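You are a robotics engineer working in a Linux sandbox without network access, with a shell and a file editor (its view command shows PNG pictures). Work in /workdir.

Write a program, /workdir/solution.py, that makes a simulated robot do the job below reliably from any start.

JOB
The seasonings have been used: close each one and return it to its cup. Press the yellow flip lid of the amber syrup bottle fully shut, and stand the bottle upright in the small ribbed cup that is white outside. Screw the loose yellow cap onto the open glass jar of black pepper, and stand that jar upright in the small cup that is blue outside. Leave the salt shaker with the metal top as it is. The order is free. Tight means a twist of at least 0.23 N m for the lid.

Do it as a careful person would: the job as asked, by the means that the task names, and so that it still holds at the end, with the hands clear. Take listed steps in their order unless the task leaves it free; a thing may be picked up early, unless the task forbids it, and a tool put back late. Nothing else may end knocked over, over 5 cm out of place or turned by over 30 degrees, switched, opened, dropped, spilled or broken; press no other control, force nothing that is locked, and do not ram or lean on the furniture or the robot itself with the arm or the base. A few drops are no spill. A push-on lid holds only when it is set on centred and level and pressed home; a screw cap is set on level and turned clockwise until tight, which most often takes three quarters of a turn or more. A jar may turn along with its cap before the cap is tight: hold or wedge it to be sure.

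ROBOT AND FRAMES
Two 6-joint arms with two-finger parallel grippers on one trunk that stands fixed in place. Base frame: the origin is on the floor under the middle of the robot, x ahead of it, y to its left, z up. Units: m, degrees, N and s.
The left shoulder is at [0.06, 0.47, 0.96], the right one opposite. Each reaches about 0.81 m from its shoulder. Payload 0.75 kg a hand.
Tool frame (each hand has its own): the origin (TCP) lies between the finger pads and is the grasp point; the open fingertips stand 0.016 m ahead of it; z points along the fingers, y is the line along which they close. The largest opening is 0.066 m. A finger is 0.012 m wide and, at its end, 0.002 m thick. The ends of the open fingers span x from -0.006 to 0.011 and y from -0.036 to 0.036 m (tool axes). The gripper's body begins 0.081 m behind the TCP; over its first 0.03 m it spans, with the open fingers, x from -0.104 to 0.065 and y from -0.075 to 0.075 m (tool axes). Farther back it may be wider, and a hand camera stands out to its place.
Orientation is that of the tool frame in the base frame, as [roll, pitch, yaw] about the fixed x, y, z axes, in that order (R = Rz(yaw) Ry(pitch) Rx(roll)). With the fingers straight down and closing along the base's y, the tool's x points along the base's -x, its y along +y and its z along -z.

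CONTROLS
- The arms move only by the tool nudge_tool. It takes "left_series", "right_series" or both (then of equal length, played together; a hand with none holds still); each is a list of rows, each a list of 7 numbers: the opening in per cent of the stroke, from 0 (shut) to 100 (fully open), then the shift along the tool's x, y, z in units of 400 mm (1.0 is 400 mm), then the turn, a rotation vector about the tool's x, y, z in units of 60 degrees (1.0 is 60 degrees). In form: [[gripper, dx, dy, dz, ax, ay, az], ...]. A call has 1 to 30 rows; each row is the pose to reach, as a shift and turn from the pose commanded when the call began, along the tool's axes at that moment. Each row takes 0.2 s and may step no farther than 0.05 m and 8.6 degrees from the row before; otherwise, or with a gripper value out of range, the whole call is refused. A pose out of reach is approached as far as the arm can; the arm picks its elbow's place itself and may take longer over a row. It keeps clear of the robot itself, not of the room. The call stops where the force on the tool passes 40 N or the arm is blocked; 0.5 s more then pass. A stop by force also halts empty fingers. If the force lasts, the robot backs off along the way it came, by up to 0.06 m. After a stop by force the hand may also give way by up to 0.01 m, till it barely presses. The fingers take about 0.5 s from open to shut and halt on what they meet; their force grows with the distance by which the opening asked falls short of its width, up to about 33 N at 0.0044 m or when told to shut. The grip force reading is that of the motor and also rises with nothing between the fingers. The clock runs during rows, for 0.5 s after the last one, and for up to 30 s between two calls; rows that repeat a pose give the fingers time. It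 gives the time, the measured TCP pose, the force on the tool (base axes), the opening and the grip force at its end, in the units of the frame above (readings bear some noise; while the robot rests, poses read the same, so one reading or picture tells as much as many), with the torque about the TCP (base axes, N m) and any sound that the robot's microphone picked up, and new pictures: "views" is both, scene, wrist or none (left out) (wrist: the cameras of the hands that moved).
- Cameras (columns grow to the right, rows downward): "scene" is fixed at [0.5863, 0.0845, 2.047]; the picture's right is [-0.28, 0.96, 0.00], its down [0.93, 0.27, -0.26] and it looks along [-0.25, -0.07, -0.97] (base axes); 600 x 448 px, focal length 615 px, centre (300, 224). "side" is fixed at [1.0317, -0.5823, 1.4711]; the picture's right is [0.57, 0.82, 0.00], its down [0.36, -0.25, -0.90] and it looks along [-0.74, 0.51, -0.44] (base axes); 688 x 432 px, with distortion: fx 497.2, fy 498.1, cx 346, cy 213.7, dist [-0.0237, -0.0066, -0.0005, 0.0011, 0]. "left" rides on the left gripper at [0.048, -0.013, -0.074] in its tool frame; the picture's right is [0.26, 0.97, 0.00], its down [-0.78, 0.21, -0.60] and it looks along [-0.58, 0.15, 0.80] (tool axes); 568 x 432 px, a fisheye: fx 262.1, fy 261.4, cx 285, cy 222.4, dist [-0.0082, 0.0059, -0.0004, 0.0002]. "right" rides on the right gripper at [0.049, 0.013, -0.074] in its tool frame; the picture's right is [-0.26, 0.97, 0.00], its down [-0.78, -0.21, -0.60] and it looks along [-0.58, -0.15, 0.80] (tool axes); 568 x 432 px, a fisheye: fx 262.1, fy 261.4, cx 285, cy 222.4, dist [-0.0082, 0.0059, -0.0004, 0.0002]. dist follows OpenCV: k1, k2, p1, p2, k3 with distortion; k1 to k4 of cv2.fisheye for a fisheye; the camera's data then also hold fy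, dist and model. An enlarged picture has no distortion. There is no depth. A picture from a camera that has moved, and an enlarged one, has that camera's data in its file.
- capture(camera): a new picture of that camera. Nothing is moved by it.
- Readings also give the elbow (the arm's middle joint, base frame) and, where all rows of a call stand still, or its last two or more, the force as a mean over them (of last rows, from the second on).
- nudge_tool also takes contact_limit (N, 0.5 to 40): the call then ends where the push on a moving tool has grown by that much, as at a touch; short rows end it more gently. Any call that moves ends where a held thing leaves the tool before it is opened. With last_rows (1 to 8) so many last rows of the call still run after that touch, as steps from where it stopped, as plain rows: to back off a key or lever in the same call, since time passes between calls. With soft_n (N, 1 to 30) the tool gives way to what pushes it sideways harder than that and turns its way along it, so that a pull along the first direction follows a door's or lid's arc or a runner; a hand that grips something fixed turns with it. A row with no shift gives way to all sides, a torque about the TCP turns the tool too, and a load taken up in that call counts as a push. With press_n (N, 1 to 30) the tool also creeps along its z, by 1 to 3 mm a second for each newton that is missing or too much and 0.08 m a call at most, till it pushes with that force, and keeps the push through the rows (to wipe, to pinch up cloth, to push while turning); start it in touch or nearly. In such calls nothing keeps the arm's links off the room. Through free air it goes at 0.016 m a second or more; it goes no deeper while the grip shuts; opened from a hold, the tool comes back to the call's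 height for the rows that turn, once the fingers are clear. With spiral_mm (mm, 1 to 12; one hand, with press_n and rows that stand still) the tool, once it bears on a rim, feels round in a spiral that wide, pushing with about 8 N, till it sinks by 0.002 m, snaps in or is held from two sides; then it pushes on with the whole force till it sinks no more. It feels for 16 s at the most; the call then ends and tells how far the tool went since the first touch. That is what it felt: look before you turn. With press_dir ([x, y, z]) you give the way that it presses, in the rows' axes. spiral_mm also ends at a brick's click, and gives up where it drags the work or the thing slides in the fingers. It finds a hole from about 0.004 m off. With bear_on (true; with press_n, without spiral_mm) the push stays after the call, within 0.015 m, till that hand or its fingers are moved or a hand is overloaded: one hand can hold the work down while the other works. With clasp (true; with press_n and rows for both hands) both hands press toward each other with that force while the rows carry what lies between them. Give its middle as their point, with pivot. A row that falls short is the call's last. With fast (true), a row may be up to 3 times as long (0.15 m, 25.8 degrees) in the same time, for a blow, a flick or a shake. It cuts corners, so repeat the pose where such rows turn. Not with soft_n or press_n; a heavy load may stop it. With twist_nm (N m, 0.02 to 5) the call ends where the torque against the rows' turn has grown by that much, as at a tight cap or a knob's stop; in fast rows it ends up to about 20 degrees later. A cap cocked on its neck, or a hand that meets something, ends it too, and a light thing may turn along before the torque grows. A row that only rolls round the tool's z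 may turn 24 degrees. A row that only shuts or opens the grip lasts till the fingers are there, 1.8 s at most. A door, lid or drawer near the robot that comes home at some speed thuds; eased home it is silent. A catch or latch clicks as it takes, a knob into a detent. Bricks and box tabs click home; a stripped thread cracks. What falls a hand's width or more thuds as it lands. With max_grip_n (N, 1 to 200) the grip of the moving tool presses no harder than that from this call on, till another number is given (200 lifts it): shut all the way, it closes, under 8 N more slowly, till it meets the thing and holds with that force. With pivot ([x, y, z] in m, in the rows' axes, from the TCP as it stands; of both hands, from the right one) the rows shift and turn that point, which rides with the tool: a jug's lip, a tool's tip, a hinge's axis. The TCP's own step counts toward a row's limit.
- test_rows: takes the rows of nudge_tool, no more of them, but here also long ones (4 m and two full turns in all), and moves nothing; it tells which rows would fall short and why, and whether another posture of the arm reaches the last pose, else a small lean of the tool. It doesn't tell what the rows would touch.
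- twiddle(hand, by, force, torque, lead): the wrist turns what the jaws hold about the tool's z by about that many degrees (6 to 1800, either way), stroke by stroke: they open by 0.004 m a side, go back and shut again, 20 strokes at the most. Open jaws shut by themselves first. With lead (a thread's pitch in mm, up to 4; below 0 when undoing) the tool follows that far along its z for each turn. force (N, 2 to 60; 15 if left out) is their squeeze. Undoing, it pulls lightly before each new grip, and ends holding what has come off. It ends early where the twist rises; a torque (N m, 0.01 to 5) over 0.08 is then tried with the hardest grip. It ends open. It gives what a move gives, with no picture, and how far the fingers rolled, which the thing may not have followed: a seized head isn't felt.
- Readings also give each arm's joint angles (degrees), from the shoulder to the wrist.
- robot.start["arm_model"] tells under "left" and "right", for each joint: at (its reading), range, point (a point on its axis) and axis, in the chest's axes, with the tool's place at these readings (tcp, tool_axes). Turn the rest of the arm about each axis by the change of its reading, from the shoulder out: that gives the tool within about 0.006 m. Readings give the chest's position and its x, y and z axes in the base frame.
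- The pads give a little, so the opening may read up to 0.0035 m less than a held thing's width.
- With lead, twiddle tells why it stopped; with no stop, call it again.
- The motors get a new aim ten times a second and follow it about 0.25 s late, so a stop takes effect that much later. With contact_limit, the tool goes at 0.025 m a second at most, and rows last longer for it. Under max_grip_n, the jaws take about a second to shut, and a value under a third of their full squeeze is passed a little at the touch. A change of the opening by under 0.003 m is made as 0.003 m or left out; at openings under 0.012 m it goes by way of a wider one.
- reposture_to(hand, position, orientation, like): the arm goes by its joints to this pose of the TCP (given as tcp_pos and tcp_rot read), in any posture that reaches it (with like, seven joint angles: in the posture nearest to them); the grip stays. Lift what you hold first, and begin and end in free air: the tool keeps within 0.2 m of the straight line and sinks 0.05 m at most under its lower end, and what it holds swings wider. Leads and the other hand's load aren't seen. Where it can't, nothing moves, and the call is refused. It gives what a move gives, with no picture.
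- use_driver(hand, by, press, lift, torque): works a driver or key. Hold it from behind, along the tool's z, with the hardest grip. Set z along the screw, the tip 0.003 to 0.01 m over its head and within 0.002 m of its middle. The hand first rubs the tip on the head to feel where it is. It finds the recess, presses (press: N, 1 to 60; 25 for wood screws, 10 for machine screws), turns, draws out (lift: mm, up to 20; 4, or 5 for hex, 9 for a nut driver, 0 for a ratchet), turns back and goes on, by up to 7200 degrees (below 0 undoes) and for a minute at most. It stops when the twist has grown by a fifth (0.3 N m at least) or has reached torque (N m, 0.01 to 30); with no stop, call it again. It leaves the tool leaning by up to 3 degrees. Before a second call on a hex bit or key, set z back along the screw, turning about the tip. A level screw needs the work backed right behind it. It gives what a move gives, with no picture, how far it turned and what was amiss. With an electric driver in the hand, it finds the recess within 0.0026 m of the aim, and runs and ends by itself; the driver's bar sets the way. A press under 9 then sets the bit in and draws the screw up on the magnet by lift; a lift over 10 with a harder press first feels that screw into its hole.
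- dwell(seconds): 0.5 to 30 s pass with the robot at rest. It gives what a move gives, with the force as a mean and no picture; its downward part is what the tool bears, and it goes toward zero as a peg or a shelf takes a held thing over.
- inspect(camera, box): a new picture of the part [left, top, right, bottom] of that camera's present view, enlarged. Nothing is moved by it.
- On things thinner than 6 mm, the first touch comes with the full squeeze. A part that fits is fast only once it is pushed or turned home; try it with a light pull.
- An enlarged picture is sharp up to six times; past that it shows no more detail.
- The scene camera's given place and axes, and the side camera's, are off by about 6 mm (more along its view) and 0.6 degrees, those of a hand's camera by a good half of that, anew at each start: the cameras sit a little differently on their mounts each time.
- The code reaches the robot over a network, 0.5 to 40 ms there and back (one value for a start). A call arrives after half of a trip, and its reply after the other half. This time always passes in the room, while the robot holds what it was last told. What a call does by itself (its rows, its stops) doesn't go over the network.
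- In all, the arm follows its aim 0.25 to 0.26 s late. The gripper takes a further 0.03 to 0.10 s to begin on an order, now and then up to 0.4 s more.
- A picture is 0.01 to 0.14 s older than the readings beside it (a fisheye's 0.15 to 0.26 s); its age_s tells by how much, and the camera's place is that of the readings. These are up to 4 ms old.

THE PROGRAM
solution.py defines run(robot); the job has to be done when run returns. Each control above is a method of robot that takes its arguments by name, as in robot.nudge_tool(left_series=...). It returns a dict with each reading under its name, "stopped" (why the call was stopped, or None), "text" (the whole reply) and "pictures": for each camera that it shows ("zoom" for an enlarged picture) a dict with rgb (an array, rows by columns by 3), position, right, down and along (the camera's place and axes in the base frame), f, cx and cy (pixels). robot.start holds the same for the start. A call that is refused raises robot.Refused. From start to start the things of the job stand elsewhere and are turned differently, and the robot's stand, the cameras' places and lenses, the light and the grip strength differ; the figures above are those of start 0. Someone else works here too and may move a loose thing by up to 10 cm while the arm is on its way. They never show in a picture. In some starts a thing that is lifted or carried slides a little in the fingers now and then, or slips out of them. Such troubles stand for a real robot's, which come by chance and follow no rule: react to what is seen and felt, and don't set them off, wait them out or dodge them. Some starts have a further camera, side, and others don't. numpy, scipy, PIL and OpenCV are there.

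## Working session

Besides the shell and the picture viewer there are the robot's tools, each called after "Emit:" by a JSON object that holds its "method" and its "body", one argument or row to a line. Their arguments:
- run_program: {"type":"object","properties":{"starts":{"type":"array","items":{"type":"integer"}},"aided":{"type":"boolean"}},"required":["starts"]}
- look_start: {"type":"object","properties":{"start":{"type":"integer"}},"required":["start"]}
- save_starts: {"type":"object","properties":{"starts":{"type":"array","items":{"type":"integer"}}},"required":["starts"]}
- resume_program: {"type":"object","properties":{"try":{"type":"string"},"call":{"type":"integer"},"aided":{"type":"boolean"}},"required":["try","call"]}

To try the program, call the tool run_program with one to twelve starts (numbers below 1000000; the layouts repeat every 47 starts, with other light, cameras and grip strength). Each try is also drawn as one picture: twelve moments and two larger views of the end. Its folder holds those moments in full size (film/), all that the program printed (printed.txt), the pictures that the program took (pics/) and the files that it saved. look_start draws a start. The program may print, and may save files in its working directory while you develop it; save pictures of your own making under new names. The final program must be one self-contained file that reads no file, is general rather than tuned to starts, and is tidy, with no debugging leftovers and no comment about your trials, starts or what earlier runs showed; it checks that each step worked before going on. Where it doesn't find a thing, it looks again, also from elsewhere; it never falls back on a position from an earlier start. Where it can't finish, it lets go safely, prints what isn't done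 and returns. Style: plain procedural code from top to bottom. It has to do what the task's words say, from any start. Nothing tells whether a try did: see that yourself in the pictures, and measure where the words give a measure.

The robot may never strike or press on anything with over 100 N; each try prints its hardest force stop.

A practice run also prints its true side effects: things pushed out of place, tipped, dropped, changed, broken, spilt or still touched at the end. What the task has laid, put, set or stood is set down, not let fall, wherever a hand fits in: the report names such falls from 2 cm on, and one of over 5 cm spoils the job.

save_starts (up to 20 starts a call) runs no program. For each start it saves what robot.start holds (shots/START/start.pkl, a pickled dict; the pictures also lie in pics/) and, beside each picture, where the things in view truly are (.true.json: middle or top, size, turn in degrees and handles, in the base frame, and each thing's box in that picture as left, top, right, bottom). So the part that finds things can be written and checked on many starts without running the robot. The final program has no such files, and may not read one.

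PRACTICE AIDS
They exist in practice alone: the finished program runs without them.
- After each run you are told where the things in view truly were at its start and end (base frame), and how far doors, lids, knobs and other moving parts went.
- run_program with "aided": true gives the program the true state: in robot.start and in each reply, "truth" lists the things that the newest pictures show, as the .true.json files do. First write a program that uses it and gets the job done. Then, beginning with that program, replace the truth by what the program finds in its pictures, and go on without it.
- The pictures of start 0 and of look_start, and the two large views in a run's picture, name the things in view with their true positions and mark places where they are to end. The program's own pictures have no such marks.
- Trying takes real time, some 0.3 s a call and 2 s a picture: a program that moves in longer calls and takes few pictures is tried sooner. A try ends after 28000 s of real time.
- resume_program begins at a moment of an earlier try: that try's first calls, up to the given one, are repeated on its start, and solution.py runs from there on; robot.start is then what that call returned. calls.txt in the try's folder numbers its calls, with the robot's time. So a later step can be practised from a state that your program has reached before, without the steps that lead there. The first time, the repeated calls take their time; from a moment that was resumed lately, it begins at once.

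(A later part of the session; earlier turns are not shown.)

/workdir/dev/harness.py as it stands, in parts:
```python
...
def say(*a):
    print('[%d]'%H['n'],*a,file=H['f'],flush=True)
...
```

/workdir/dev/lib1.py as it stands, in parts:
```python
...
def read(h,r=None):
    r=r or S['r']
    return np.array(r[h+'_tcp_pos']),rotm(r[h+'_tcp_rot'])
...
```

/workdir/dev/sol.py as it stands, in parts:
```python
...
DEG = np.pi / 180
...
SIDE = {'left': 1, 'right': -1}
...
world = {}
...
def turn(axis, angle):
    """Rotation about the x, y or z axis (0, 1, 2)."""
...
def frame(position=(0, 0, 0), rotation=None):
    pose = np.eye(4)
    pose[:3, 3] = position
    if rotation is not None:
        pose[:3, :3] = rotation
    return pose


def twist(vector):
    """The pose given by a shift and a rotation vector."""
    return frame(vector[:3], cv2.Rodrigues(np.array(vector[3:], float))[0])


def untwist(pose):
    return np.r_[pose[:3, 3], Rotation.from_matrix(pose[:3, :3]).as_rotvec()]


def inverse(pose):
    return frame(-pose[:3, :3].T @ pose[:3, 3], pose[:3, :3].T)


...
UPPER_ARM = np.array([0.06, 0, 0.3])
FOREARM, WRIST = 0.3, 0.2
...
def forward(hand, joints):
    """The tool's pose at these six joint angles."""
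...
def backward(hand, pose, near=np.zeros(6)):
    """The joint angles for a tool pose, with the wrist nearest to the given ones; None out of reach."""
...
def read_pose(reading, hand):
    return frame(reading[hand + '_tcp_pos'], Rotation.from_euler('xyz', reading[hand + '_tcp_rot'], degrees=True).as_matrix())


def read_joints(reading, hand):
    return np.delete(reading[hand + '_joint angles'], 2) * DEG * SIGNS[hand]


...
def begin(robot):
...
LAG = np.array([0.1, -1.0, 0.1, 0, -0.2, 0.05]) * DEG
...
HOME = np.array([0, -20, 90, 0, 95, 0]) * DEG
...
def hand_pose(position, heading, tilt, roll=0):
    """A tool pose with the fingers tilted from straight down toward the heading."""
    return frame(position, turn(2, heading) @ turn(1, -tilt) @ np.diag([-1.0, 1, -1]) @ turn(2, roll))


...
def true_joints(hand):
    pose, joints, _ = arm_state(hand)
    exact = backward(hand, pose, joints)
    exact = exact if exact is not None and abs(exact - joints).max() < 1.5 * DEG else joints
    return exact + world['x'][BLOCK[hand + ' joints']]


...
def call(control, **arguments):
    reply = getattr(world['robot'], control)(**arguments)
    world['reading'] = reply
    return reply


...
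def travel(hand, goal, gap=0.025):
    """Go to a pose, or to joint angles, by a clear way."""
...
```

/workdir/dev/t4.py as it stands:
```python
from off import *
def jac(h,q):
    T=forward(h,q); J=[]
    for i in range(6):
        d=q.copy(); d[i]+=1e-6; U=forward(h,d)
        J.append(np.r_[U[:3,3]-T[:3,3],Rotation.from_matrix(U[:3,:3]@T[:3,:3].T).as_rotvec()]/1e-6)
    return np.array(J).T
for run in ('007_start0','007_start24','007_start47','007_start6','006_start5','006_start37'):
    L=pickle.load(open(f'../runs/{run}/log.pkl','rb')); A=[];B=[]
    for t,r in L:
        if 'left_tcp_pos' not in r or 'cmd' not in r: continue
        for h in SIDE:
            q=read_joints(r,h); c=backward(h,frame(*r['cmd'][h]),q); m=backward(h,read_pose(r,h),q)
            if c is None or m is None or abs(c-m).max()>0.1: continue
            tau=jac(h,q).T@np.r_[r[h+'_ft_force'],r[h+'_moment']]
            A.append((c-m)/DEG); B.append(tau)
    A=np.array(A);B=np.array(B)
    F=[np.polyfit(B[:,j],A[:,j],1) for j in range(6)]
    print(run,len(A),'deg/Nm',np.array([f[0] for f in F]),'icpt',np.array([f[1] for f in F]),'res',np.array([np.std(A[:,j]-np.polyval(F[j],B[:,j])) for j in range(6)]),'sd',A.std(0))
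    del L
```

View /workdir/dev/a.png

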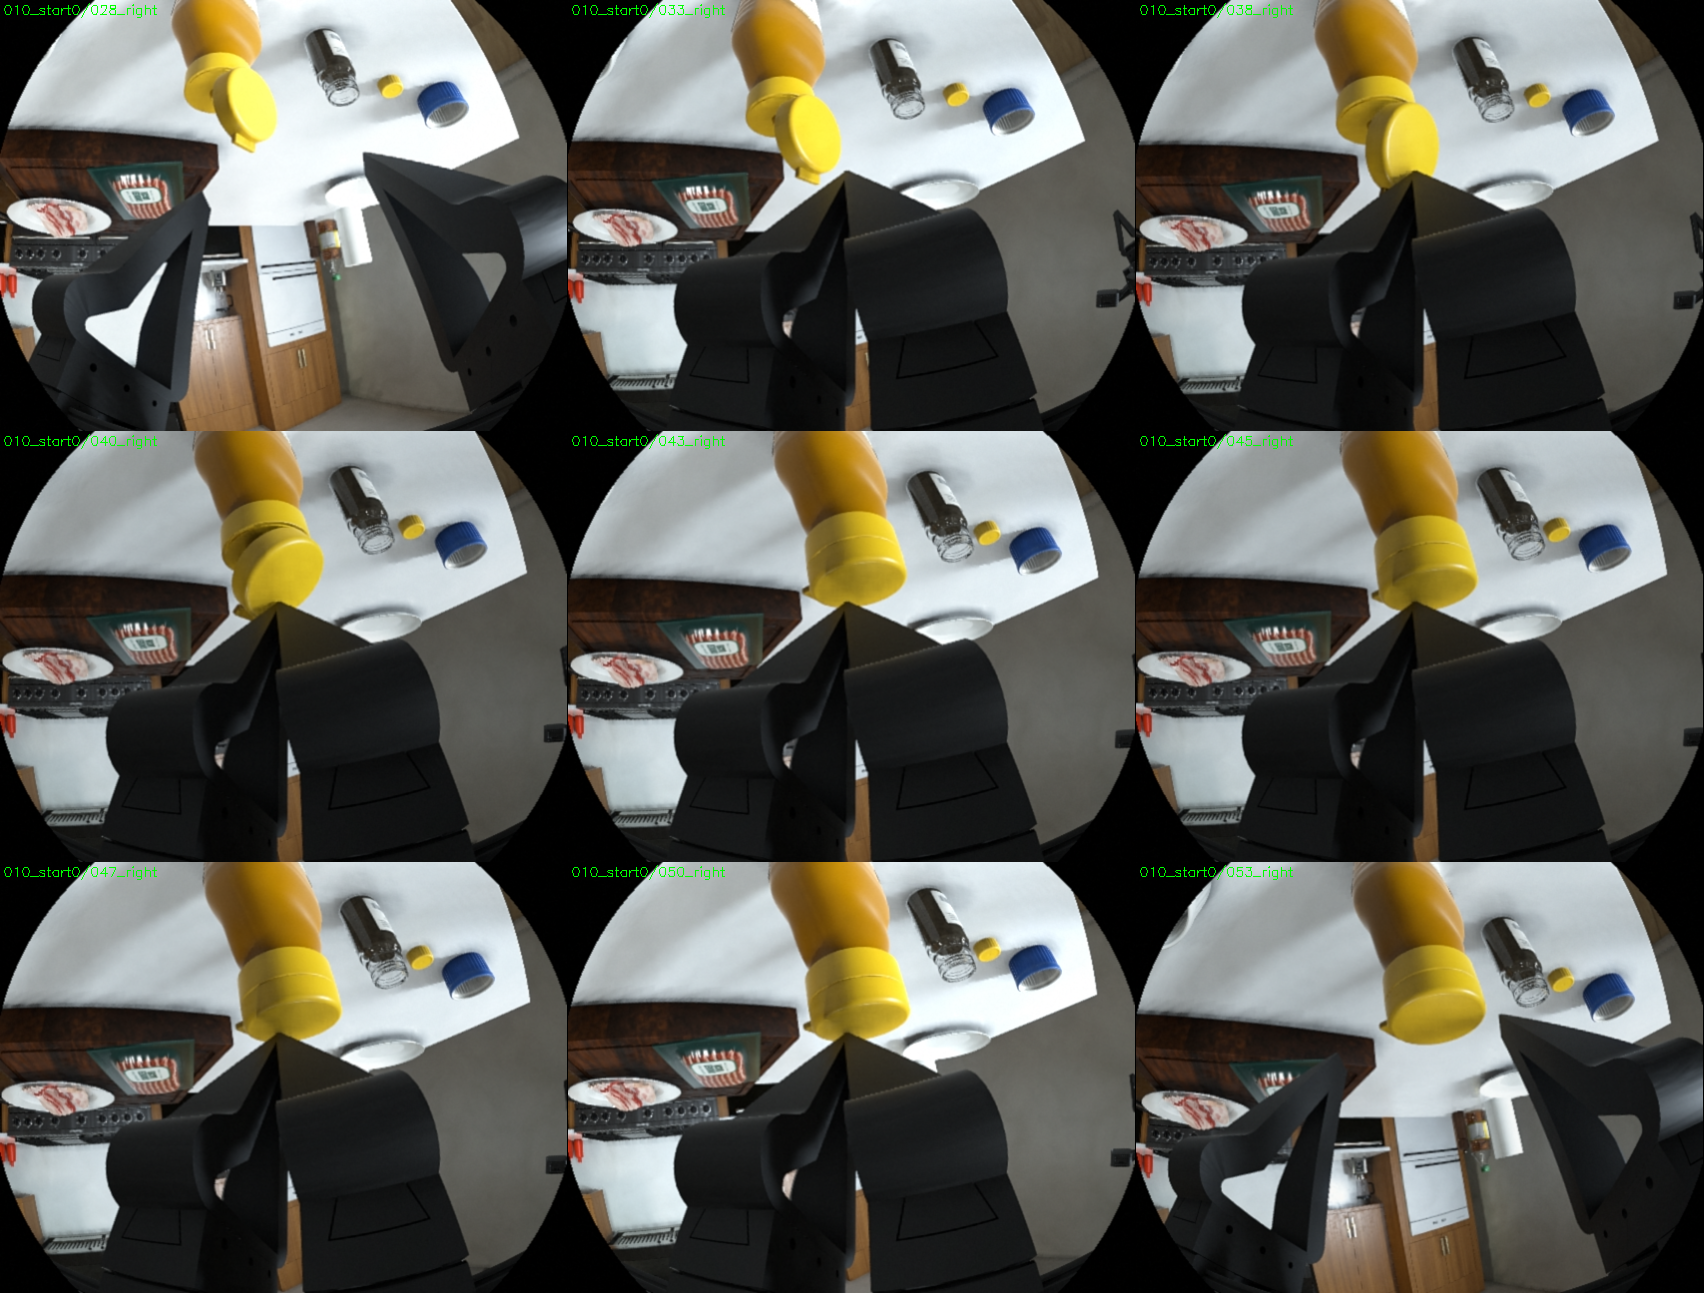

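```bash
cd /workdir/dev; cat > t5.py <<'EOF'
from off import *
exec(open('t4.py').read().split('for run')[0])
import glob
def data(run,stop_at_press=True):
    L,T=pickle.load(open(f'../runs/{run}/log.pkl','rb')); cmd={h:read_pose(L[0][2],h) for h in SIDE}; D=[]
    for k,a,r in L[1:]:
        if k!='nudge_tool': continue
        for h in SIDE:
            if h+'_series' in a:
                row=np.array(a[h+'_series'][-1]); cmd[h]=cmd[h]@twist(np.r_[row[1:4]*0.4,row[4:]*60*DEG])
                q=read_joints(r,h); c=backward(h,cmd[h],q); m=backward(h,read_pose(r,h),q)
                D.append(((c-m)/DEG,jac(h,m),np.array(r[h+'_ft_force']),np.array(r[h+'_moment']),m))
    return D
D=[d for run in [f'008_start{s}' for s in (0,3,6,12,16,31)]+['009_start0','009_start31'] for d in data(run)]
L=pickle.load(open(f'../runs/007_start0/log.pkl','rb'))
for t,r in L:
    if t in('step','rest'):
        h='left'; q=read_joints(r,h); c=backward(h,frame(*r['cmd'][h]),q); m=backward(h,read_pose(r,h),q)
        D.append(((c-m)/DEG,jac(h,m),np.array(r[h+'_ft_force']),np.array(r[h+'_moment']),m))
lag=np.array([d[0] for d in D]); tf=np.array([d[1][:3].T@d[2] for d in D]); tm=np.array([d[1][3:].T@d[3] for d in D])
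for j in range(6):
    X=np.c_[tf[:,j],tm[:,j],np.ones(len(D))]; w=np.linalg.lstsq(X,lag[:,j],rcond=None)[0]
    print(j,w,'res',np.std(lag[:,j]-X@w).round(2),'sd',lag[:,j].std().round(2))
for d,a,b in list(zip(D,tf,tm))[:20]: print(d[0],a,b,np.round(d[4]/DEG))
EOF
python t5.py
```

```text
0 [0.05 0.88 0.03] res 0.26 sd 0.26
1 [ 0.22 -0.3  -0.84] res 0.73 sd 0.84
2 [-0.12 -0.44  0.06] res 0.27 sd 0.53
3 [-0.03  0.51 -0.12] res 0.32 sd 0.32
4 [ 0.02 -0.37 -0.18] res 0.19 sd 0.24
5 [ 0.   -1.07  0.02] res 0.2 sd 0.2
[ 0.07 -0.93 -0.57 -0.04 -0.29 -0.  ] [-0.34  1.87  1.5  -0.24 -0.13  0.  ] [ 0.07  0.3   0.3   0.12  0.3  -0.04] [  0. -21.  90.  -0.  95.   0.]
[ 0.2  -1.07 -0.38  0.07 -0.05  0.03] [-0.43  1.86  1.65 -0.3  -0.01  0.  ] [-0.02  0.36  0.36 -0.04  0.36  0.01] [  0. -21.  90.  -0.  95.   0.]
[ 0.11 -0.03  0.06 -0.2  -0.13  0.14] [0.69 1.73 5.39 0.23 2.96 0.  ] [-0.   -0.33 -0.33  0.04 -0.33 -0.01] [-22. -13.  79.   4.  99. -11.]
[ 0.16  0.26 -0.61 -0.28 -0.09  0.08] [ 0.91  2.84  6.34 -0.13  4.35  0.  ] [-0.13 -0.29 -0.29 -0.09 -0.31  0.06] [-58.   8.  55.  11. 102. -26.]
[ 0.55 -0.95  0.42 -0.46 -0.23  0.26] [-0.49 -0.42 -4.54 -0.27 -2.95  0.  ] [ 0.04  0.32  0.32  0.08  0.32 -0.01] [ -9. -18.  85.   1.  97.  -0.]
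[ 0.46 -1.04  0.46 -0.14 -0.18  0.22] [-0.21 -0.63 -4.7  -0.18 -2.84  0.  ] [-0.05  0.35  0.35 -0.1   0.35  0.02] [ -2. -22.  89.  -1.  97.   3.]
[-0.06  0.36 -0.67  0.28  0.1   0.03] [-0.48  1.17  4.01 -0.17  2.24  0.  ] [ 0.07  0.07  0.07  0.13  0.07 -0.04] [ 22. -13.  80.  -3.  98.  11.]
[-0.14  0.2  -0.95  0.47  0.12 -0.09] [-1.09  2.01  5.15 -0.11  3.77  0.  ] [ 0.1   0.14  0.14  0.18  0.14 -0.07] [55.  9. 55. -9. 99. 28.]
[-0.56 -1.09  0.52  0.5  -0.06 -0.37] [ 0.5  -0.04 -3.64  0.31 -2.54  0.  ] [-0.07 -0.4  -0.4  -0.12 -0.4   0.05] [  6. -16.  87.  -0.  94.   1.]
[-0.33 -0.62  0.06  0.27  0.02 -0.25] [ 0.48 -0.84 -4.47  0.37 -2.53  0.  ] [-0.09  0.35  0.35 -0.15  0.35  0.06] [ -1. -19.  92.   1.  94.  -2.]
[-0.19 -1.07 -0.19 -0.08 -0.73 -0.24] [ 0.42  2.    1.54  0.3  -0.18  0.  ] [-0.02  0.47  0.47  0.03  0.47  0.03] [  0. -21.  90.   0.  95.   0.]
[ 0.16 -0.79 -0.5  -0.13 -0.31  0.04] [-0.57  2.22  2.08 -0.4   0.06  0.  ] [ 0.06  0.3   0.3   0.12  0.3  -0.03] [  0. -21.  90.  -0.  95.   0.]
[ 0.18  0.41 -0.34 -0.31  0.03 -0.  ] [0.37 1.93 5.29 0.04 2.77 0.  ] [-0.11 -0.43 -0.43 -0.12 -0.44  0.06] [-22. -13.  80.   4.  98. -11.]
[ 0.27  0.36 -0.8  -0.36  0.09  0.  ] [ 0.97  2.67  6.19 -0.01  4.31  0.  ] [-0.15 -0.26 -0.26 -0.14 -0.27  0.08] [-55.   8.  56.   9. 100. -26.]
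[ 0.49 -1.02  0.42 -0.41 -0.48  0.3 ] [-0.57 -0.37 -4.54 -0.29 -2.97  0.  ] [ 0.07  0.35  0.35  0.13  0.35 -0.03] [ -6. -17.  87.   2.  96.  -3.]
[ 0.04 -1.03  0.35  0.07 -0.55 -0.09] [-0.57 -0.31 -4.31 -0.37 -2.77  0.  ] [ 0.07  0.48  0.48  0.08  0.48 -0.05] [ -1. -19.  89.   1.  96.  -1.]
[ 0.09  0.48 -0.64 -0.03  0.06  0.14] [-0.54  2.1   5.54 -0.17  2.82  0.  ] [ 0.04 -0.3  -0.3   0.12 -0.3   0.01] [ 22. -13.  80.  -3.  98.  11.]
[-0.25  0.27 -1.01  0.64  0.15 -0.17] [-0.91  2.51  6.19 -0.04  4.36  0.  ] [ 0.04  0.03  0.03  0.09  0.03 -0.02] [ 56.   8.  56.  -8. 100.  25.]
[-0.17 -0.85  0.22  0.07 -0.01  0.02] [ 0.35 -0.55 -4.81  0.33 -3.07  0.  ] [-0.09  0.34  0.34 -0.13  0.34  0.07] [  6. -17.  87.   2.  94.  -0.]
[-0.17 -0.82  0.5   0.03 -0.41 -0.08] [ 0.38 -1.47 -5.22  0.44 -2.69  0.  ] [-0.05  0.34  0.34 -0.11  0.34  0.04] [ -0. -20.  91.   3.  94.  -3.]
```

```bash
cd /workdir/dev; cat >> t5.py <<'EOF'
print('----')
def wrist_tau(q,F):
    a=turn(2,q[0]); e=a@turn(1,q[1])@UPPER_ARM; f=a@turn(1,q[1]+q[2])@(0,0,FOREARM)
    return np.array([np.cross(e+f,F)[2],np.cross(e+f,F)@a[:,1],np.cross(f,F)@a[:,1]])
tw=np.array([wrist_tau(d[4],d[2]) for d in D]); Q=np.array([d[4] for d in D])
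g2=np.sin(Q[:,1]+0.2)*0.3+np.sin(Q[:,1]+Q[:,2])*0.3; g3=np.sin(Q[:,1]+Q[:,2])
for j in range(3):
  for X in (np.c_[tw[:,j],np.ones(len(D))],np.c_[tw[:,j],g2,np.ones(len(D))],np.c_[tw[:,j],tm[:,j],g2,np.ones(len(D))]):
    w=np.linalg.lstsq(X,lag[:,j],rcond=None)[0]
    print(j,w,'res',np.std(lag[:,j]-X@w).round(2),'sd',lag[:,j].std().round(2))
L,T=pickle.load(open(f'../runs/010_start0/log.pkl','rb')); last=None
for k,a,r in L:
    if 'left_tcp_pos' in r:
        q=backward('right',read_pose(r,'right'),read_joints(r,'right'))
        if k=='nudge_tool':
            row=np.array(a['right_series'][-1]); c=backward('right',read_pose(pr,'right')@twist(np.r_[row[1:4]*0.4,row[4:]*60*DEG]),last)
            print('dcmd',(c-last)/DEG,'dq',(q-last)/DEG,'tau',wrist_tau(q,r.get('right_mean force',r['right_ft_force'])))
        last=q; pr=r
EOF
python t5.py | sed -n '/----/,$p'
```

```text
----
0 [-0.16  0.04] res 0.26 sd 0.26
0 [-0.2   0.82 -0.25] res 0.24 sd 0.26
0 [-0.26 -0.47  0.87 -0.27] res 0.24 sd 0.26
1 [-0.4  -0.46] res 0.37 sd 0.84
1 [-0.42 -3.18  0.68] res 0.22 sd 0.84
1 [-0.39 -0.47 -3.71  0.88] res 0.19 sd 0.84
2 [-0.25  0.06] res 0.29 sd 0.53
2 [-0.26  1.55 -0.49] res 0.26 sd 0.53
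2 [-0.26 -0.04  1.51 -0.46] res 0.26 sd 0.53
dcmd [ 49.06  44.59 -44.03  -3.61 -22.78  -1.91] dq [ 49.24  44.72 -44.23  -4.88 -22.18  -1.6 ] tau [-0.25 -2.04  1.32]
dcmd [0. 0. 0. 0. 0. 0.] dq [ 0.06  0.25 -0.51 -0.17  0.15  0.01] tau [-0.38 -1.54  1.28]
dcmd [ 0.27 -3.31  6.62  0.6  -4.17  0.63] dq [ 0.34 -1.48  6.54  0.23 -4.48  0.79] tau [-0.25  3.17 -1.4 ]
dcmd [-0.39 -0.85  0.02  0.29  0.49 -0.39] dq [-0.01 -0.6  -0.    0.34  0.71 -0.18] tau [0.38 3.58 1.41]
dcmd [-0.16 -0.25  0.   -0.01 -0.5  -0.13] dq [-0.29 -0.47  0.12  0.33 -0.46 -0.3 ] tau [ 0.5   3.46 -0.59]
dcmd [ 0.32 -1.31  6.   -0.61 -4.69  0.66] dq [-0.01 -1.24  5.68 -0.38 -4.67  0.1 ] tau [-0.43  3.47 -1.36]
dcmd [ 0.18  1.99  0.   -0.01  0.5   0.33] dq [ 0.16  0.06  0.01 -0.03  0.06  0.29] tau [-0.11 -1.72 -1.83]
dcmd [-2.69  1.96 -3.84  2.23  1.35 -2.96] dq [-2.44  1.65 -3.02  2.3   1.41 -2.67] tau [ 0.73 -1.62  1.8 ]
dcmd [-1.61  0.89  0.86  1.17 -1.14 -1.8 ] dq [-1.51  1.09 -0.14  1.01 -0.87 -1.63] tau [ 0.3  -2.33 -1.65]
dcmd [-0.86  0.2   1.38  0.65 -1.56 -1.07] dq [-0.81 -0.03  1.94  0.43 -1.64 -1.01] tau [ 0.4  -2.1  -1.87]
dcmd [0. 0. 0. 0. 0. 0.] dq [-0.21 -0.39  1.5   0.13 -2.12 -0.22] tau [ 0.38 -2.68 -3.45]
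dcmd [0. 0. 0. 0. 0. 0.] dq [-0.04 -1.1   2.25  0.15 -2.25 -0.08] tau [ 0.4  -4.35 -4.99]
dcmd [0. 0. 0. 0. 0. 0.] dq [-0.09 -1.89  4.17  0.2  -4.9  -0.24] tau [ 0.62 -7.7  -7.26]
dcmd [  0.13   6.17 -19.99  -0.57  18.25   0.43] dq [  0.     7.9  -16.78  -0.58  18.04   0.4 ] tau [ 0.1  -1.86  1.52]
dcmd [0. 0. 0. 0. 0. 0.] dq [-0.06  0.25 -0.38  0.2   0.45 -0.14] tau [ 0.46 -1.84  1.24]
```

```bash
cd /workdir; cat > dev/exp.py <<'EOF'
import harness,sol
from harness import *
from sol import *
def f(robot):
    begin(robot); rng=np.random.default_rng(1); D=[]
    for hand,pose in (('left',hand_pose((0.40,0.12,1.15),-0.8,0.15)),('right',hand_pose((0.55,-0.42,1.15),0.1,0.9))):
        travel(hand,HOME); travel(hand,pose); q0=true_joints(hand); cmd=q0+LAG+world['slack'][hand]
        for i in range(90):
            q=true_joints(hand); r0=world['reading']
            d=rng.normal(size=6)*np.array([0.5,1.3,0.9,0.6,0.6,0.5])*DEG*(rng.random(6)<0.8)-0.3*(q-q0)
            n=2; row=untwist(inverse(forward(hand,cmd))@forward(hand,cmd+d)); cmd=cmd+d
            rows=[[100.0,*(row[:3]*k/0.4).tolist(),*(row[3:]*k/(60*DEG)).tolist()] for k in (0.5,1,1,1)]
            r=call('nudge_tool',**{hand+'_series':rows})
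            D.append((hand,q,d,true_joints(hand)-q,cmd-d-q,r0.get(hand+'_mean force',r0[hand+'_ft_force'])))
        for i in range(3): r=call('dwell',seconds=2); say('creep',(cmd-true_joints(hand))/DEG*10)
        travel(hand,HOME)
    pickle.dump(D,open('sysid.pkl','wb'))
EOF
```

```text
(no output)
```

Emit:
{"method": "run_program", "body": {
  "starts": [1]
}}

```text
start 1: the program ran to its end; ended at 276 s after 194 calls; force stops 0; side effects: none; picture: runs/011_start1/film.png
truly, at the start (base frame, m): cane syrup bottle flip lid middle [0.429, -0.134, 1.102], turned to 80.0 degrees (shut 0.0, open 150.0); cane syrup bottle middle [0.447, -0.14, 0.998], turned 73.0 degrees; fat dish top [0.475, -0.356, 0.923], turned 66.0 degrees; spice jar middle [0.437, 0.008, 0.965], turned -168.0 degrees; ramekin top [0.521, 0.182, 0.923], turned 43.0 degrees; salt shaker middle [0.45, -0.506, 0.959], turned -90.0 degrees; drippings dish middle [0.475, -0.356, 0.938], turned 66.0 degrees; ramekin middle [0.521, 0.182, 0.938], turned 43.0 degrees
truly, at the end (base frame, m): cane syrup bottle flip lid middle [0.429, -0.134, 1.102], turned to 80.0 degrees (shut 0.0, open 150.0); cane syrup bottle middle [0.447, -0.14, 0.998], turned 73.0 degrees; fat dish top [0.475, -0.356, 0.923], turned 66.0 degrees; spice jar middle [0.437, 0.008, 0.965], turned -168.0 degrees; ramekin top [0.521, 0.182, 0.923], turned 43.0 degrees; salt shaker middle [0.45, -0.506, 0.959], turned -90.0 degrees; drippings dish middle [0.475, -0.356, 0.938], turned 66.0 degrees; ramekin middle [0.521, 0.182, 0.938], turned 43.0 degrees
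truly, parts that move: cane syrup bottle flip lid turns from 0 (shut) to 150 (open) degrees: 80 at the start, 80 to 80 on the way, 80 at the end; disposer button slides from 0 (shut) to 6 (open) mm: -0 at the start, -0 to -0 on the way, -0 at the end
```

```bash
cd /workdir/dev; grep creep ../runs/011_start1/log.txt; cat > t10.py <<'EOF'
from off import *
D=pickle.load(open('../runs/011_start1/sysid.pkl','rb'))
def wrist_tau(q,F):
    a=turn(2,q[0]); e=a@turn(1,q[1])@UPPER_ARM; f=a@turn(1,q[1]+q[2])@(0,0,FOREARM)
    return np.array([np.cross(e+f,F)[2],np.cross(e+f,F)@a[:,1],np.cross(f,F)@a[:,1]])
for h in SIDE:
    S=[d for d in D if d[0]==h]; q,d,dq,lag=[np.array([s[i] for s in S])/DEG for i in (1,2,3,4)]; tau=np.array([wrist_tau(s[1],s[5]) for s in S])
    print(h,q[0])
    for j in range(6):
        u=lag[:,j]+d[:,j]; after=u-dq[:,j]
        # dead band fit
        best=min((np.mean((dq[:,j]-(np.maximum(u-hi,0)+np.minimum(u-lo,0)))**2),lo,hi) for lo in np.arange(-3,1,0.05) for hi in np.arange(-1,2,0.05) if hi>=lo)
        up=dq[:,j]>0.25; dn=dq[:,j]<-0.25
        out='%d band %.2f %.2f res %.2f | lag after up %.2f±%.2f down %.2f±%.2f'%(j,best[1],best[2],np.sqrt(best[0]),after[up].mean(),after[up].std(),after[dn].mean(),after[dn].std())
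        if j<3: w=np.polyfit(tau[:,j],lag[:,j],1); out+=' tau fit %s res %.2f'%(w,np.std(lag[:,j]-np.polyval(w,tau[:,j])))
        print(out)
    if h=='left':
        for j in (1,2):
            u=lag[:,j]+d[:,j]; o=np.argsort(u)[::3]; print(' u ',u[o]); print(' dq',dq[o,j])
EOF
python t10.py
```

```text
[94] creep [  2.5 -25.8   0.8  -1.3   2.5  -1.4]
[95] creep [  2.1 -22.3  -4.8  -1.2   5.5  -1.8]
[96] creep [  1.9 -22.4  -3.8  -1.4   4.6  -1. ]
[191] creep [ -2.2 -15.1  -6.7   4.2  -0.3  -5.7]
[192] creep [ -2.  -14.1  -6.4   4.    0.4  -5.5]
[193] creep [ -1.5 -13.4  -5.4   3.3  -0.3  -4.7]
left [-46.19  31.43  25.9    0.16 113.87  -0.22]
0 band 0.20 0.50 res 0.08 | lag after up 0.45±0.11 down 0.21±0.09 tau fit [-0.39  0.33] res 0.10
1 band -3.00 -0.95 res 0.44 | lag after up -1.15±0.65 down -2.69±0.67 tau fit [-0.34 -1.62] res 0.58
2 band 0.50 0.85 res 1.07 | lag after up 0.31±0.98 down 1.13±1.08 tau fit [0.02 0.68] res 1.08
3 band -0.55 -0.35 res 0.12 | lag after up -0.32±0.14 down -0.53±0.16
4 band -0.30 0.10 res 0.58 | lag after up -0.26±0.60 down 0.05±0.56
5 band -0.25 0.00 res 0.13 | lag after up -0.06±0.11 down -0.22±0.17
 u  [-7.18 -4.85 -4.27 -3.92 -3.65 -3.6  -3.47 -3.17 -3.1  -2.88 -2.81 -2.61 -2.52 -2.29 -2.12 -1.95 -1.86 -1.65 -1.47 -1.32 -1.03 -0.9  -0.81 -0.58 -0.45 -0.35  0.15  0.23  0.52  1.29]
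 dq [-3.1  -3.15 -0.82 -0.78  0.16 -0.03 -0.24 -0.14  0.16 -0.19  0.15 -0.41 -0.15  0.17 -0.33  0.11  0.08 -0.21 -0.11  0.38  0.23  0.02  0.1   0.59  1.19 -0.18  0.93  0.36  0.69  1.8 ]
 u  [-2.68 -1.8  -1.58 -1.29 -1.03 -0.59 -0.49 -0.31 -0.21 -0.13  0.07  0.17  0.28  0.4   0.47  0.5   0.82  1.04  1.12  1.26  1.49  1.61  1.76  1.8   1.95  2.3   2.37  2.72  3.21  3.47]
 dq [-1.79 -3.17 -1.79 -0.35 -0.83 -0.17  0.4  -1.97 -0.58 -0.06  0.2   0.68 -0.86  0.84 -1.24  1.45 -1.52 -0.17  0.6   0.23  0.9   1.86  0.55  1.86 -1.28  3.81  3.2   2.21  1.81  1.69]
right [ 6.33 -4.88 92.94 -0.94 40.15  0.8 ]
0 band -0.20 -0.05 res 0.12 | lag after up -0.05±0.12 down -0.20±0.14 tau fit [-0.21 -0.13] res 0.14
1 band -1.75 0.00 res 0.11 | lag after up -0.01±0.10 down -1.73±0.18 tau fit [-0.37 -0.65] res 0.16
2 band -0.35 0.45 res 0.21 | lag after up 0.39±0.29 down -0.33±0.24 tau fit [-0.17  0.09] res 0.22
3 band -0.05 0.15 res 0.29 | lag after up 0.02±0.32 down 0.11±0.25
4 band -0.35 -0.05 res 0.20 | lag after up -0.14±0.26 down -0.30±0.27
5 band -0.15 0.00 res 0.29 | lag after up -0.09±0.27 down 0.01±0.31
```

```bash
cd /workdir; wc -l src/*.py dev/*.py; cat src/a_model.py
```

```text
   260 src/a_model.py
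   389 src/b_vision.py
   227 src/c_motion.py
    31 src/d_task.py
    51 src/e_lid.py
    17 dev/exp.py
    16 dev/expo.py
    65 dev/fing.py
   105 dev/fit0.py
    20 dev/fv.py
    62 dev/harness.py
    10 dev/hy.py
    43 dev/kin0.py
    59 dev/lib0.py
    60 dev/lib1.py
    12 dev/mo.py
    11 dev/mont.py
    29 dev/off.py
    19 dev/ov.py
    22 dev/rect.py
    19 dev/rep.py
   958 dev/sol.py
    18 dev/summ.py
    20 dev/t1.py
    19 dev/t10.py
    10 dev/t2.py
    15 dev/t3.py
    20 dev/t4.py
    42 dev/t5.py
    31 dev/t6.py
    15 dev/t7.py
     9 dev/t8.py
     7 dev/t9.py
  2691 total
"""Shut the syrup bottle, cap the pepper jar, and stand each in its cup.

One Kalman filter holds the poses of the things together with the errors of the arms and cameras;
it is fed with the outlines of the things in every picture. The arms are steered in the true poses
that the filter gives, and every step is checked in a picture or by feel before the next begins.
"""
import cv2
import numpy as np
from scipy.spatial.transform import Rotation

DEG = np.pi / 180
UP = np.array([0.0, 0.0, 1.0])
SIDE = {'left': 1, 'right': -1}
OTHER = {'left': 'right', 'right': 'left'}
COUNTER = 0.915
STROKE = 0.066

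world = {}


# ---------------------------------------------------------------- geometry

def turn(axis, angle):
    """Rotation about the x, y or z axis (0, 1, 2)."""
    matrix = np.eye(3)
    i, j = (axis + 1) % 3, (axis + 2) % 3
    matrix[i, i] = matrix[j, j] = np.cos(angle)
    matrix[j, i] = np.sin(angle)
    matrix[i, j] = -matrix[j, i]
    return matrix


def frame(position=(0, 0, 0), rotation=None):
    pose = np.eye(4)
    pose[:3, 3] = position
    if rotation is not None:
        pose[:3, :3] = rotation
    return pose


def twist(vector):
    """The pose given by a shift and a rotation vector."""
    return frame(vector[:3], cv2.Rodrigues(np.array(vector[3:], float))[0])


def untwist(pose):
    return np.r_[pose[:3, 3], Rotation.from_matrix(pose[:3, :3]).as_rotvec()]


def inverse(pose):
    return frame(-pose[:3, :3].T @ pose[:3, 3], pose[:3, :3].T)


def apply(pose, points):
    return np.asarray(points) @ pose[:3, :3].T + pose[:3, 3]


def shifted(pose, shift):
    return frame(pose[:3, 3] + shift, pose[:3, :3])


def unit(vectors):
    return vectors / (np.linalg.norm(vectors, axis=-1, keepdims=True) + 1e-12)


def wrap(angle):
    return (angle + np.pi) % (2 * np.pi) - np.pi


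def ramp(value, zero, one):
    return np.clip((value - zero) / (one - zero), 0, 1)


# ---------------------------------------------------------------- shapes

def rings(*sections, centre=(0, 0)):
    """Points of a convex solid from sections (height, radius[, other radius, squareness]) in mm."""
    angle = np.arange(40) * np.pi / 20
    round_ = np.c_[np.cos(angle), np.sin(angle)]
    points = []
    for height, radius, *rest in sections:
        other, squareness = rest or (radius, 2)
        flat = np.sign(round_) * abs(round_) ** (2 / squareness) * (radius, other) + centre
        points.append(np.c_[flat, np.full(len(flat), height)])
    return np.vstack(points) / 1000


def finger(sign, opening, sections):
    """Points of a finger piece in the tool's frame from sections (z, x from, x to, y from, y to) in mm."""
    corners = np.array([(x, sign * y, z) for z, *span in sections for x in span[:2] for y in span[2:]]) / 1000
    return corners + (0, sign * opening / 2, 0)


FINGER = ((16.8, -1.7, 8.2, 0.1, 1.6), (-30, -17.1, 18.5, 3.9, 3.9), (-30, -14, 17.5, 22.4, 22.4))
FINGER_ROOT = ((-22, -17, 22, 2, 22), (-36, -25, 32, 0, 32), (-62, -27, 28, 0, 42))
CUP = [rings((0, 41.4), (3, 42.8), (38, 44), (43, 44.8), (45, 44.5), (46, 43)), rings((44.8, 40.8))]
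HINGE = np.array([0, 0.019, 0.167])

# The convex parts of each thing; a single ring is the inner edge of a mouth.
PARTS = {
    'bottle': [rings((0, 32, 19, 2.6), (5, 36, 23, 2.6), (100, 36, 23, 2.6), (109, 34, 22, 2.6), (152, 15.3)),
               rings((153, 19), (165, 19))],
    'lid': [rings((0, 19), (8, 19), (9.5, 17.5), centre=(0, -19.5))],
    'blue cup': CUP,
    'cap': [rings((0, 19.2), (16, 19.1), (17.8, 17.9))],
    'jar': [rings((0, 19.5), (3, 21.5), (71, 21.5), (78, 18)), rings((80, 17), (99, 17))],
    'white cup': CUP,
    'shaker': [rings((0, 19), (4, 21), (62, 17.5), (76, 16.3), (84, 11), (88, 3))],
}

# Points of each thing that show a colour, with the shares of that colour that count for nothing and in full.
LOOKS = {
    'bottle': [('amber', rings((10, 24, 13, 2), (95, 24, 13, 2), (125, 14))[::8], 0.35, 0.75)],
    'lid': [('yellow', rings((5, 11), centre=(0, -19.5))[::4], 0.3, 0.8)],
    'blue cup': [('blue', rings((30, 44))[::2], 0.05, 0.22)],
    'cap': [('yellow', rings((10, 12))[::4], 0.4, 0.85)],
    'jar': [('dark', rings((62, 10), (68, 6))[::5], 0.25, 0.7)],
    'white cup': [('white', rings((30, 43))[::2], 0.6, 0.9)],
    'shaker': [('white', rings((15, 10), (35, 9))[::5], 0.4, 0.8), ('dark', rings((78, 4), (76, 9))[::5], 0.0, 0.2)],
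}
# The score from which a thing counts as seen, and how far its outline may be off its model (mm).
CONVINCING = {'bottle': 0.4, 'lid': 0.35, 'cap': 0.5, 'blue cup': 0.45, 'white cup': 0.4, 'jar': 0.28, 'shaker': 0.28}
ROUGHNESS = {'bottle': 0.8, 'lid': 0.5, 'cap': 0.25, 'blue cup': 0.4, 'white cup': 0.4, 'jar': 0.5, 'shaker': 1.0}


# ---------------------------------------------------------------- arms

SIGNS = {hand: np.array([-side, 1, 1, -side, 1, -side]) for hand, side in SIDE.items()}
UPPER_ARM = np.array([0.06, 0, 0.3])
FOREARM, WRIST = 0.3, 0.2
LIMITS = np.array([[-170, -100, 16, -170, -101, -172], [170, 67, 174, 170, 122, 172]]) * DEG


def shoulder(hand):
    return np.array([0.06, 0.47 * SIDE[hand], 0.96])


def forward(hand, joints):
    """The tool's pose at these six joint angles."""
    waist = turn(2, joints[0])
    forearm = waist @ turn(1, joints[1] + joints[2])
    tool = forearm @ turn(2, joints[3]) @ turn(1, joints[4]) @ turn(2, joints[5])
    wrist = shoulder(hand) + waist @ turn(1, joints[1]) @ UPPER_ARM + FOREARM * forearm[:, 2]
    return frame(wrist + WRIST * tool[:, 2], tool)


def backward(hand, pose, near=np.zeros(6)):
    """The joint angles for a tool pose, with the wrist nearest to the given ones; None out of reach."""
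    wrist = pose[:3, 3] - WRIST * pose[:3, 2] - shoulder(hand)
    upper, offset = np.linalg.norm(UPPER_ARM), np.arctan2(UPPER_ARM[0], UPPER_ARM[2])
    cosine = (wrist @ wrist - upper ** 2 - FOREARM ** 2) / (2 * upper * FOREARM)
    if abs(cosine) > 1:
        return None
    elbow = np.arccos(cosine)
    lean = np.arctan2(np.hypot(*wrist[:2]), wrist[2]) - np.arctan2(FOREARM * np.sin(elbow), upper + FOREARM * cosine)
    waist = np.arctan2(wrist[1], wrist[0])
    rest = (turn(2, waist) @ turn(1, lean + elbow)).T @ pose[:3, :3]
    roll = near[3] + wrap(2 * (np.arctan2(rest[1, 2], rest[0, 2]) - near[3])) / 2
    rest = turn(2, -roll) @ rest
    spin = near[5] + wrap(np.arctan2(rest[1, 0], rest[1, 1]) - near[5])
    return np.array([waist, lean - offset, elbow + offset, roll, np.arctan2(rest[0, 2], rest[2, 2]), spin])


def read_pose(reading, hand):
    return frame(reading[hand + '_tcp_pos'], Rotation.from_euler('xyz', reading[hand + '_tcp_rot'], degrees=True).as_matrix())


def read_joints(reading, hand):
    return np.delete(reading[hand + '_joint angles'], 2) * DEG * SIGNS[hand]


def hand_balls():
    """Balls (x, y, z, radius, share of the opening in y) that cover a hand, in its tool frame."""
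    finger = [(0, 3, 11, 6), (0, 6, 0, 10), (0, 9, -14, 15), (-9, 14, -34, 19), (12, 14, -34, 19), (0, 22, -56, 27)]
    body = [(0, -52, -80, 27), (0, -18, -80, 27), (0, 18, -80, 27), (0, 52, -80, 27), (48, -8, -76, 18), (48, 8, -76, 18),
            (-82, 0, -110, 30), (-45, 0, -112, 24), (-12, 0, -115, 36), (-8, 0, -155, 38), (0, 0, -200, 40)]
    balls = [(x, sign * y, z, r, sign * 500) for x, y, z, r in finger for sign in (1, -1)]
    return np.array(balls + [(*ball, 0) for ball in body]) / 1000


HAND_BALLS = hand_balls()


def arm_balls(hand, joints, opening):
    """Centres and radii of balls that cover the hand and its arm at these true joint angles."""
    tool = forward(hand, joints)
    centres = apply(tool, HAND_BALLS[:, :3] + np.outer(HAND_BALLS[:, 4] * opening, (0, 1, 0)))
    elbow = shoulder(hand) + turn(2, joints[0]) @ turn(1, joints[1]) @ UPPER_ARM
    links = np.r_[np.linspace(centres[-1], elbow, 7)[1:], np.linspace(elbow, shoulder(hand), 5)[1:]]
    return np.r_[centres, links], np.r_[HAND_BALLS[:, 3], np.full(len(links), 0.042)]


# ---------------------------------------------------------------- the filter's state

def spread(metres, degrees):
    return np.r_[np.broadcast_to(metres, 3), np.broadcast_to(degrees, 3) * DEG]


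# Blocks of six numbers each: the errors of cameras and arms, and the poses of the things.
ERRORS = {
    'scene': spread((0.007, 0.007, 0.014), 0.8), 'shot': spread(0.0006, 0.12),
    'left': spread(0.003, 0.35), 'left joints': np.array([1.5, 1.2, 1.2, 3.5, 2.5, 3.5]) * DEG, 'left foot': spread(0.007, 0.1),
    'right': spread(0.003, 0.35), 'right joints': np.array([1.5, 1.2, 1.2, 3.5, 2.5, 3.5]) * DEG, 'right foot': spread(0.007, 0.1),
}
BLOCK = {name: slice(6 * i, 6 * i + 6) for i, name in enumerate([*ERRORS, *PARTS])}


def begin(robot):
    start = robot.start
    world.update(robot=robot, reading=start, things={}, mount={}, x=np.zeros(6 * len(BLOCK)), P=np.eye(6 * len(BLOCK)),
                 grip={hand: 100 for hand in SIDE}, slack={hand: -LAG for hand in SIDE})
    for name, sigma in ERRORS.items():
        reset_block(name, sigma)
    for hand in SIDE:
        world['mount'][hand] = inverse(read_pose(start, hand)) @ camera_frame(start['pictures'][hand])


def reset_block(name, sigma):
    block = BLOCK[name]
    world['x'][block] = 0
    world['P'][block, :] = 0
    world['P'][:, block] = 0
    world['P'][block, block] = np.diag(np.square(sigma) + 1e-12)


def loosen(name, sigma):
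    world['P'][BLOCK[name], BLOCK[name]] += np.diag(np.square(sigma))


def put_thing(name, pose, sigma, parent=None):
    """Enter a thing at a pose: in the room, or relative to the hand or thing that carries it."""
    world['things'][name] = {'base': pose, 'parent': parent}
    reset_block(name, sigma)


def arm_state(hand):
    reading = world['reading']
    return read_pose(reading, hand), read_joints(reading, hand), reading[hand + '_gripper_width']


def pose_of(name, x=None, arms=None):
    """The true pose of a thing or of a hand's tool."""
    x = world['x'] if x is None else x
    if name in SIDE:
        pose, joints, _ = arms[name] if arms else arm_state(name)
        foot = frame(shoulder(name)) @ twist(x[BLOCK[name + ' foot']]) @ frame(-shoulder(name))
        return foot @ forward(name, joints + x[BLOCK[name + ' joints']]) @ inverse(forward(name, joints)) @ pose
    thing = world['things'][name]
    pose = thing['base'] @ twist(x[BLOCK[name]])
    return pose_of(thing['parent'], x, arms) @ pose if thing['parent'] else pose


def place_of(name):
    return pose_of(name)[:3, 3]


def lineage(name):
    """The thing and all that carry it."""
    parent = world['things'][name]['parent'] if name in world['things'] else None
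    return [name] + (lineage(parent) if parent else [])
```

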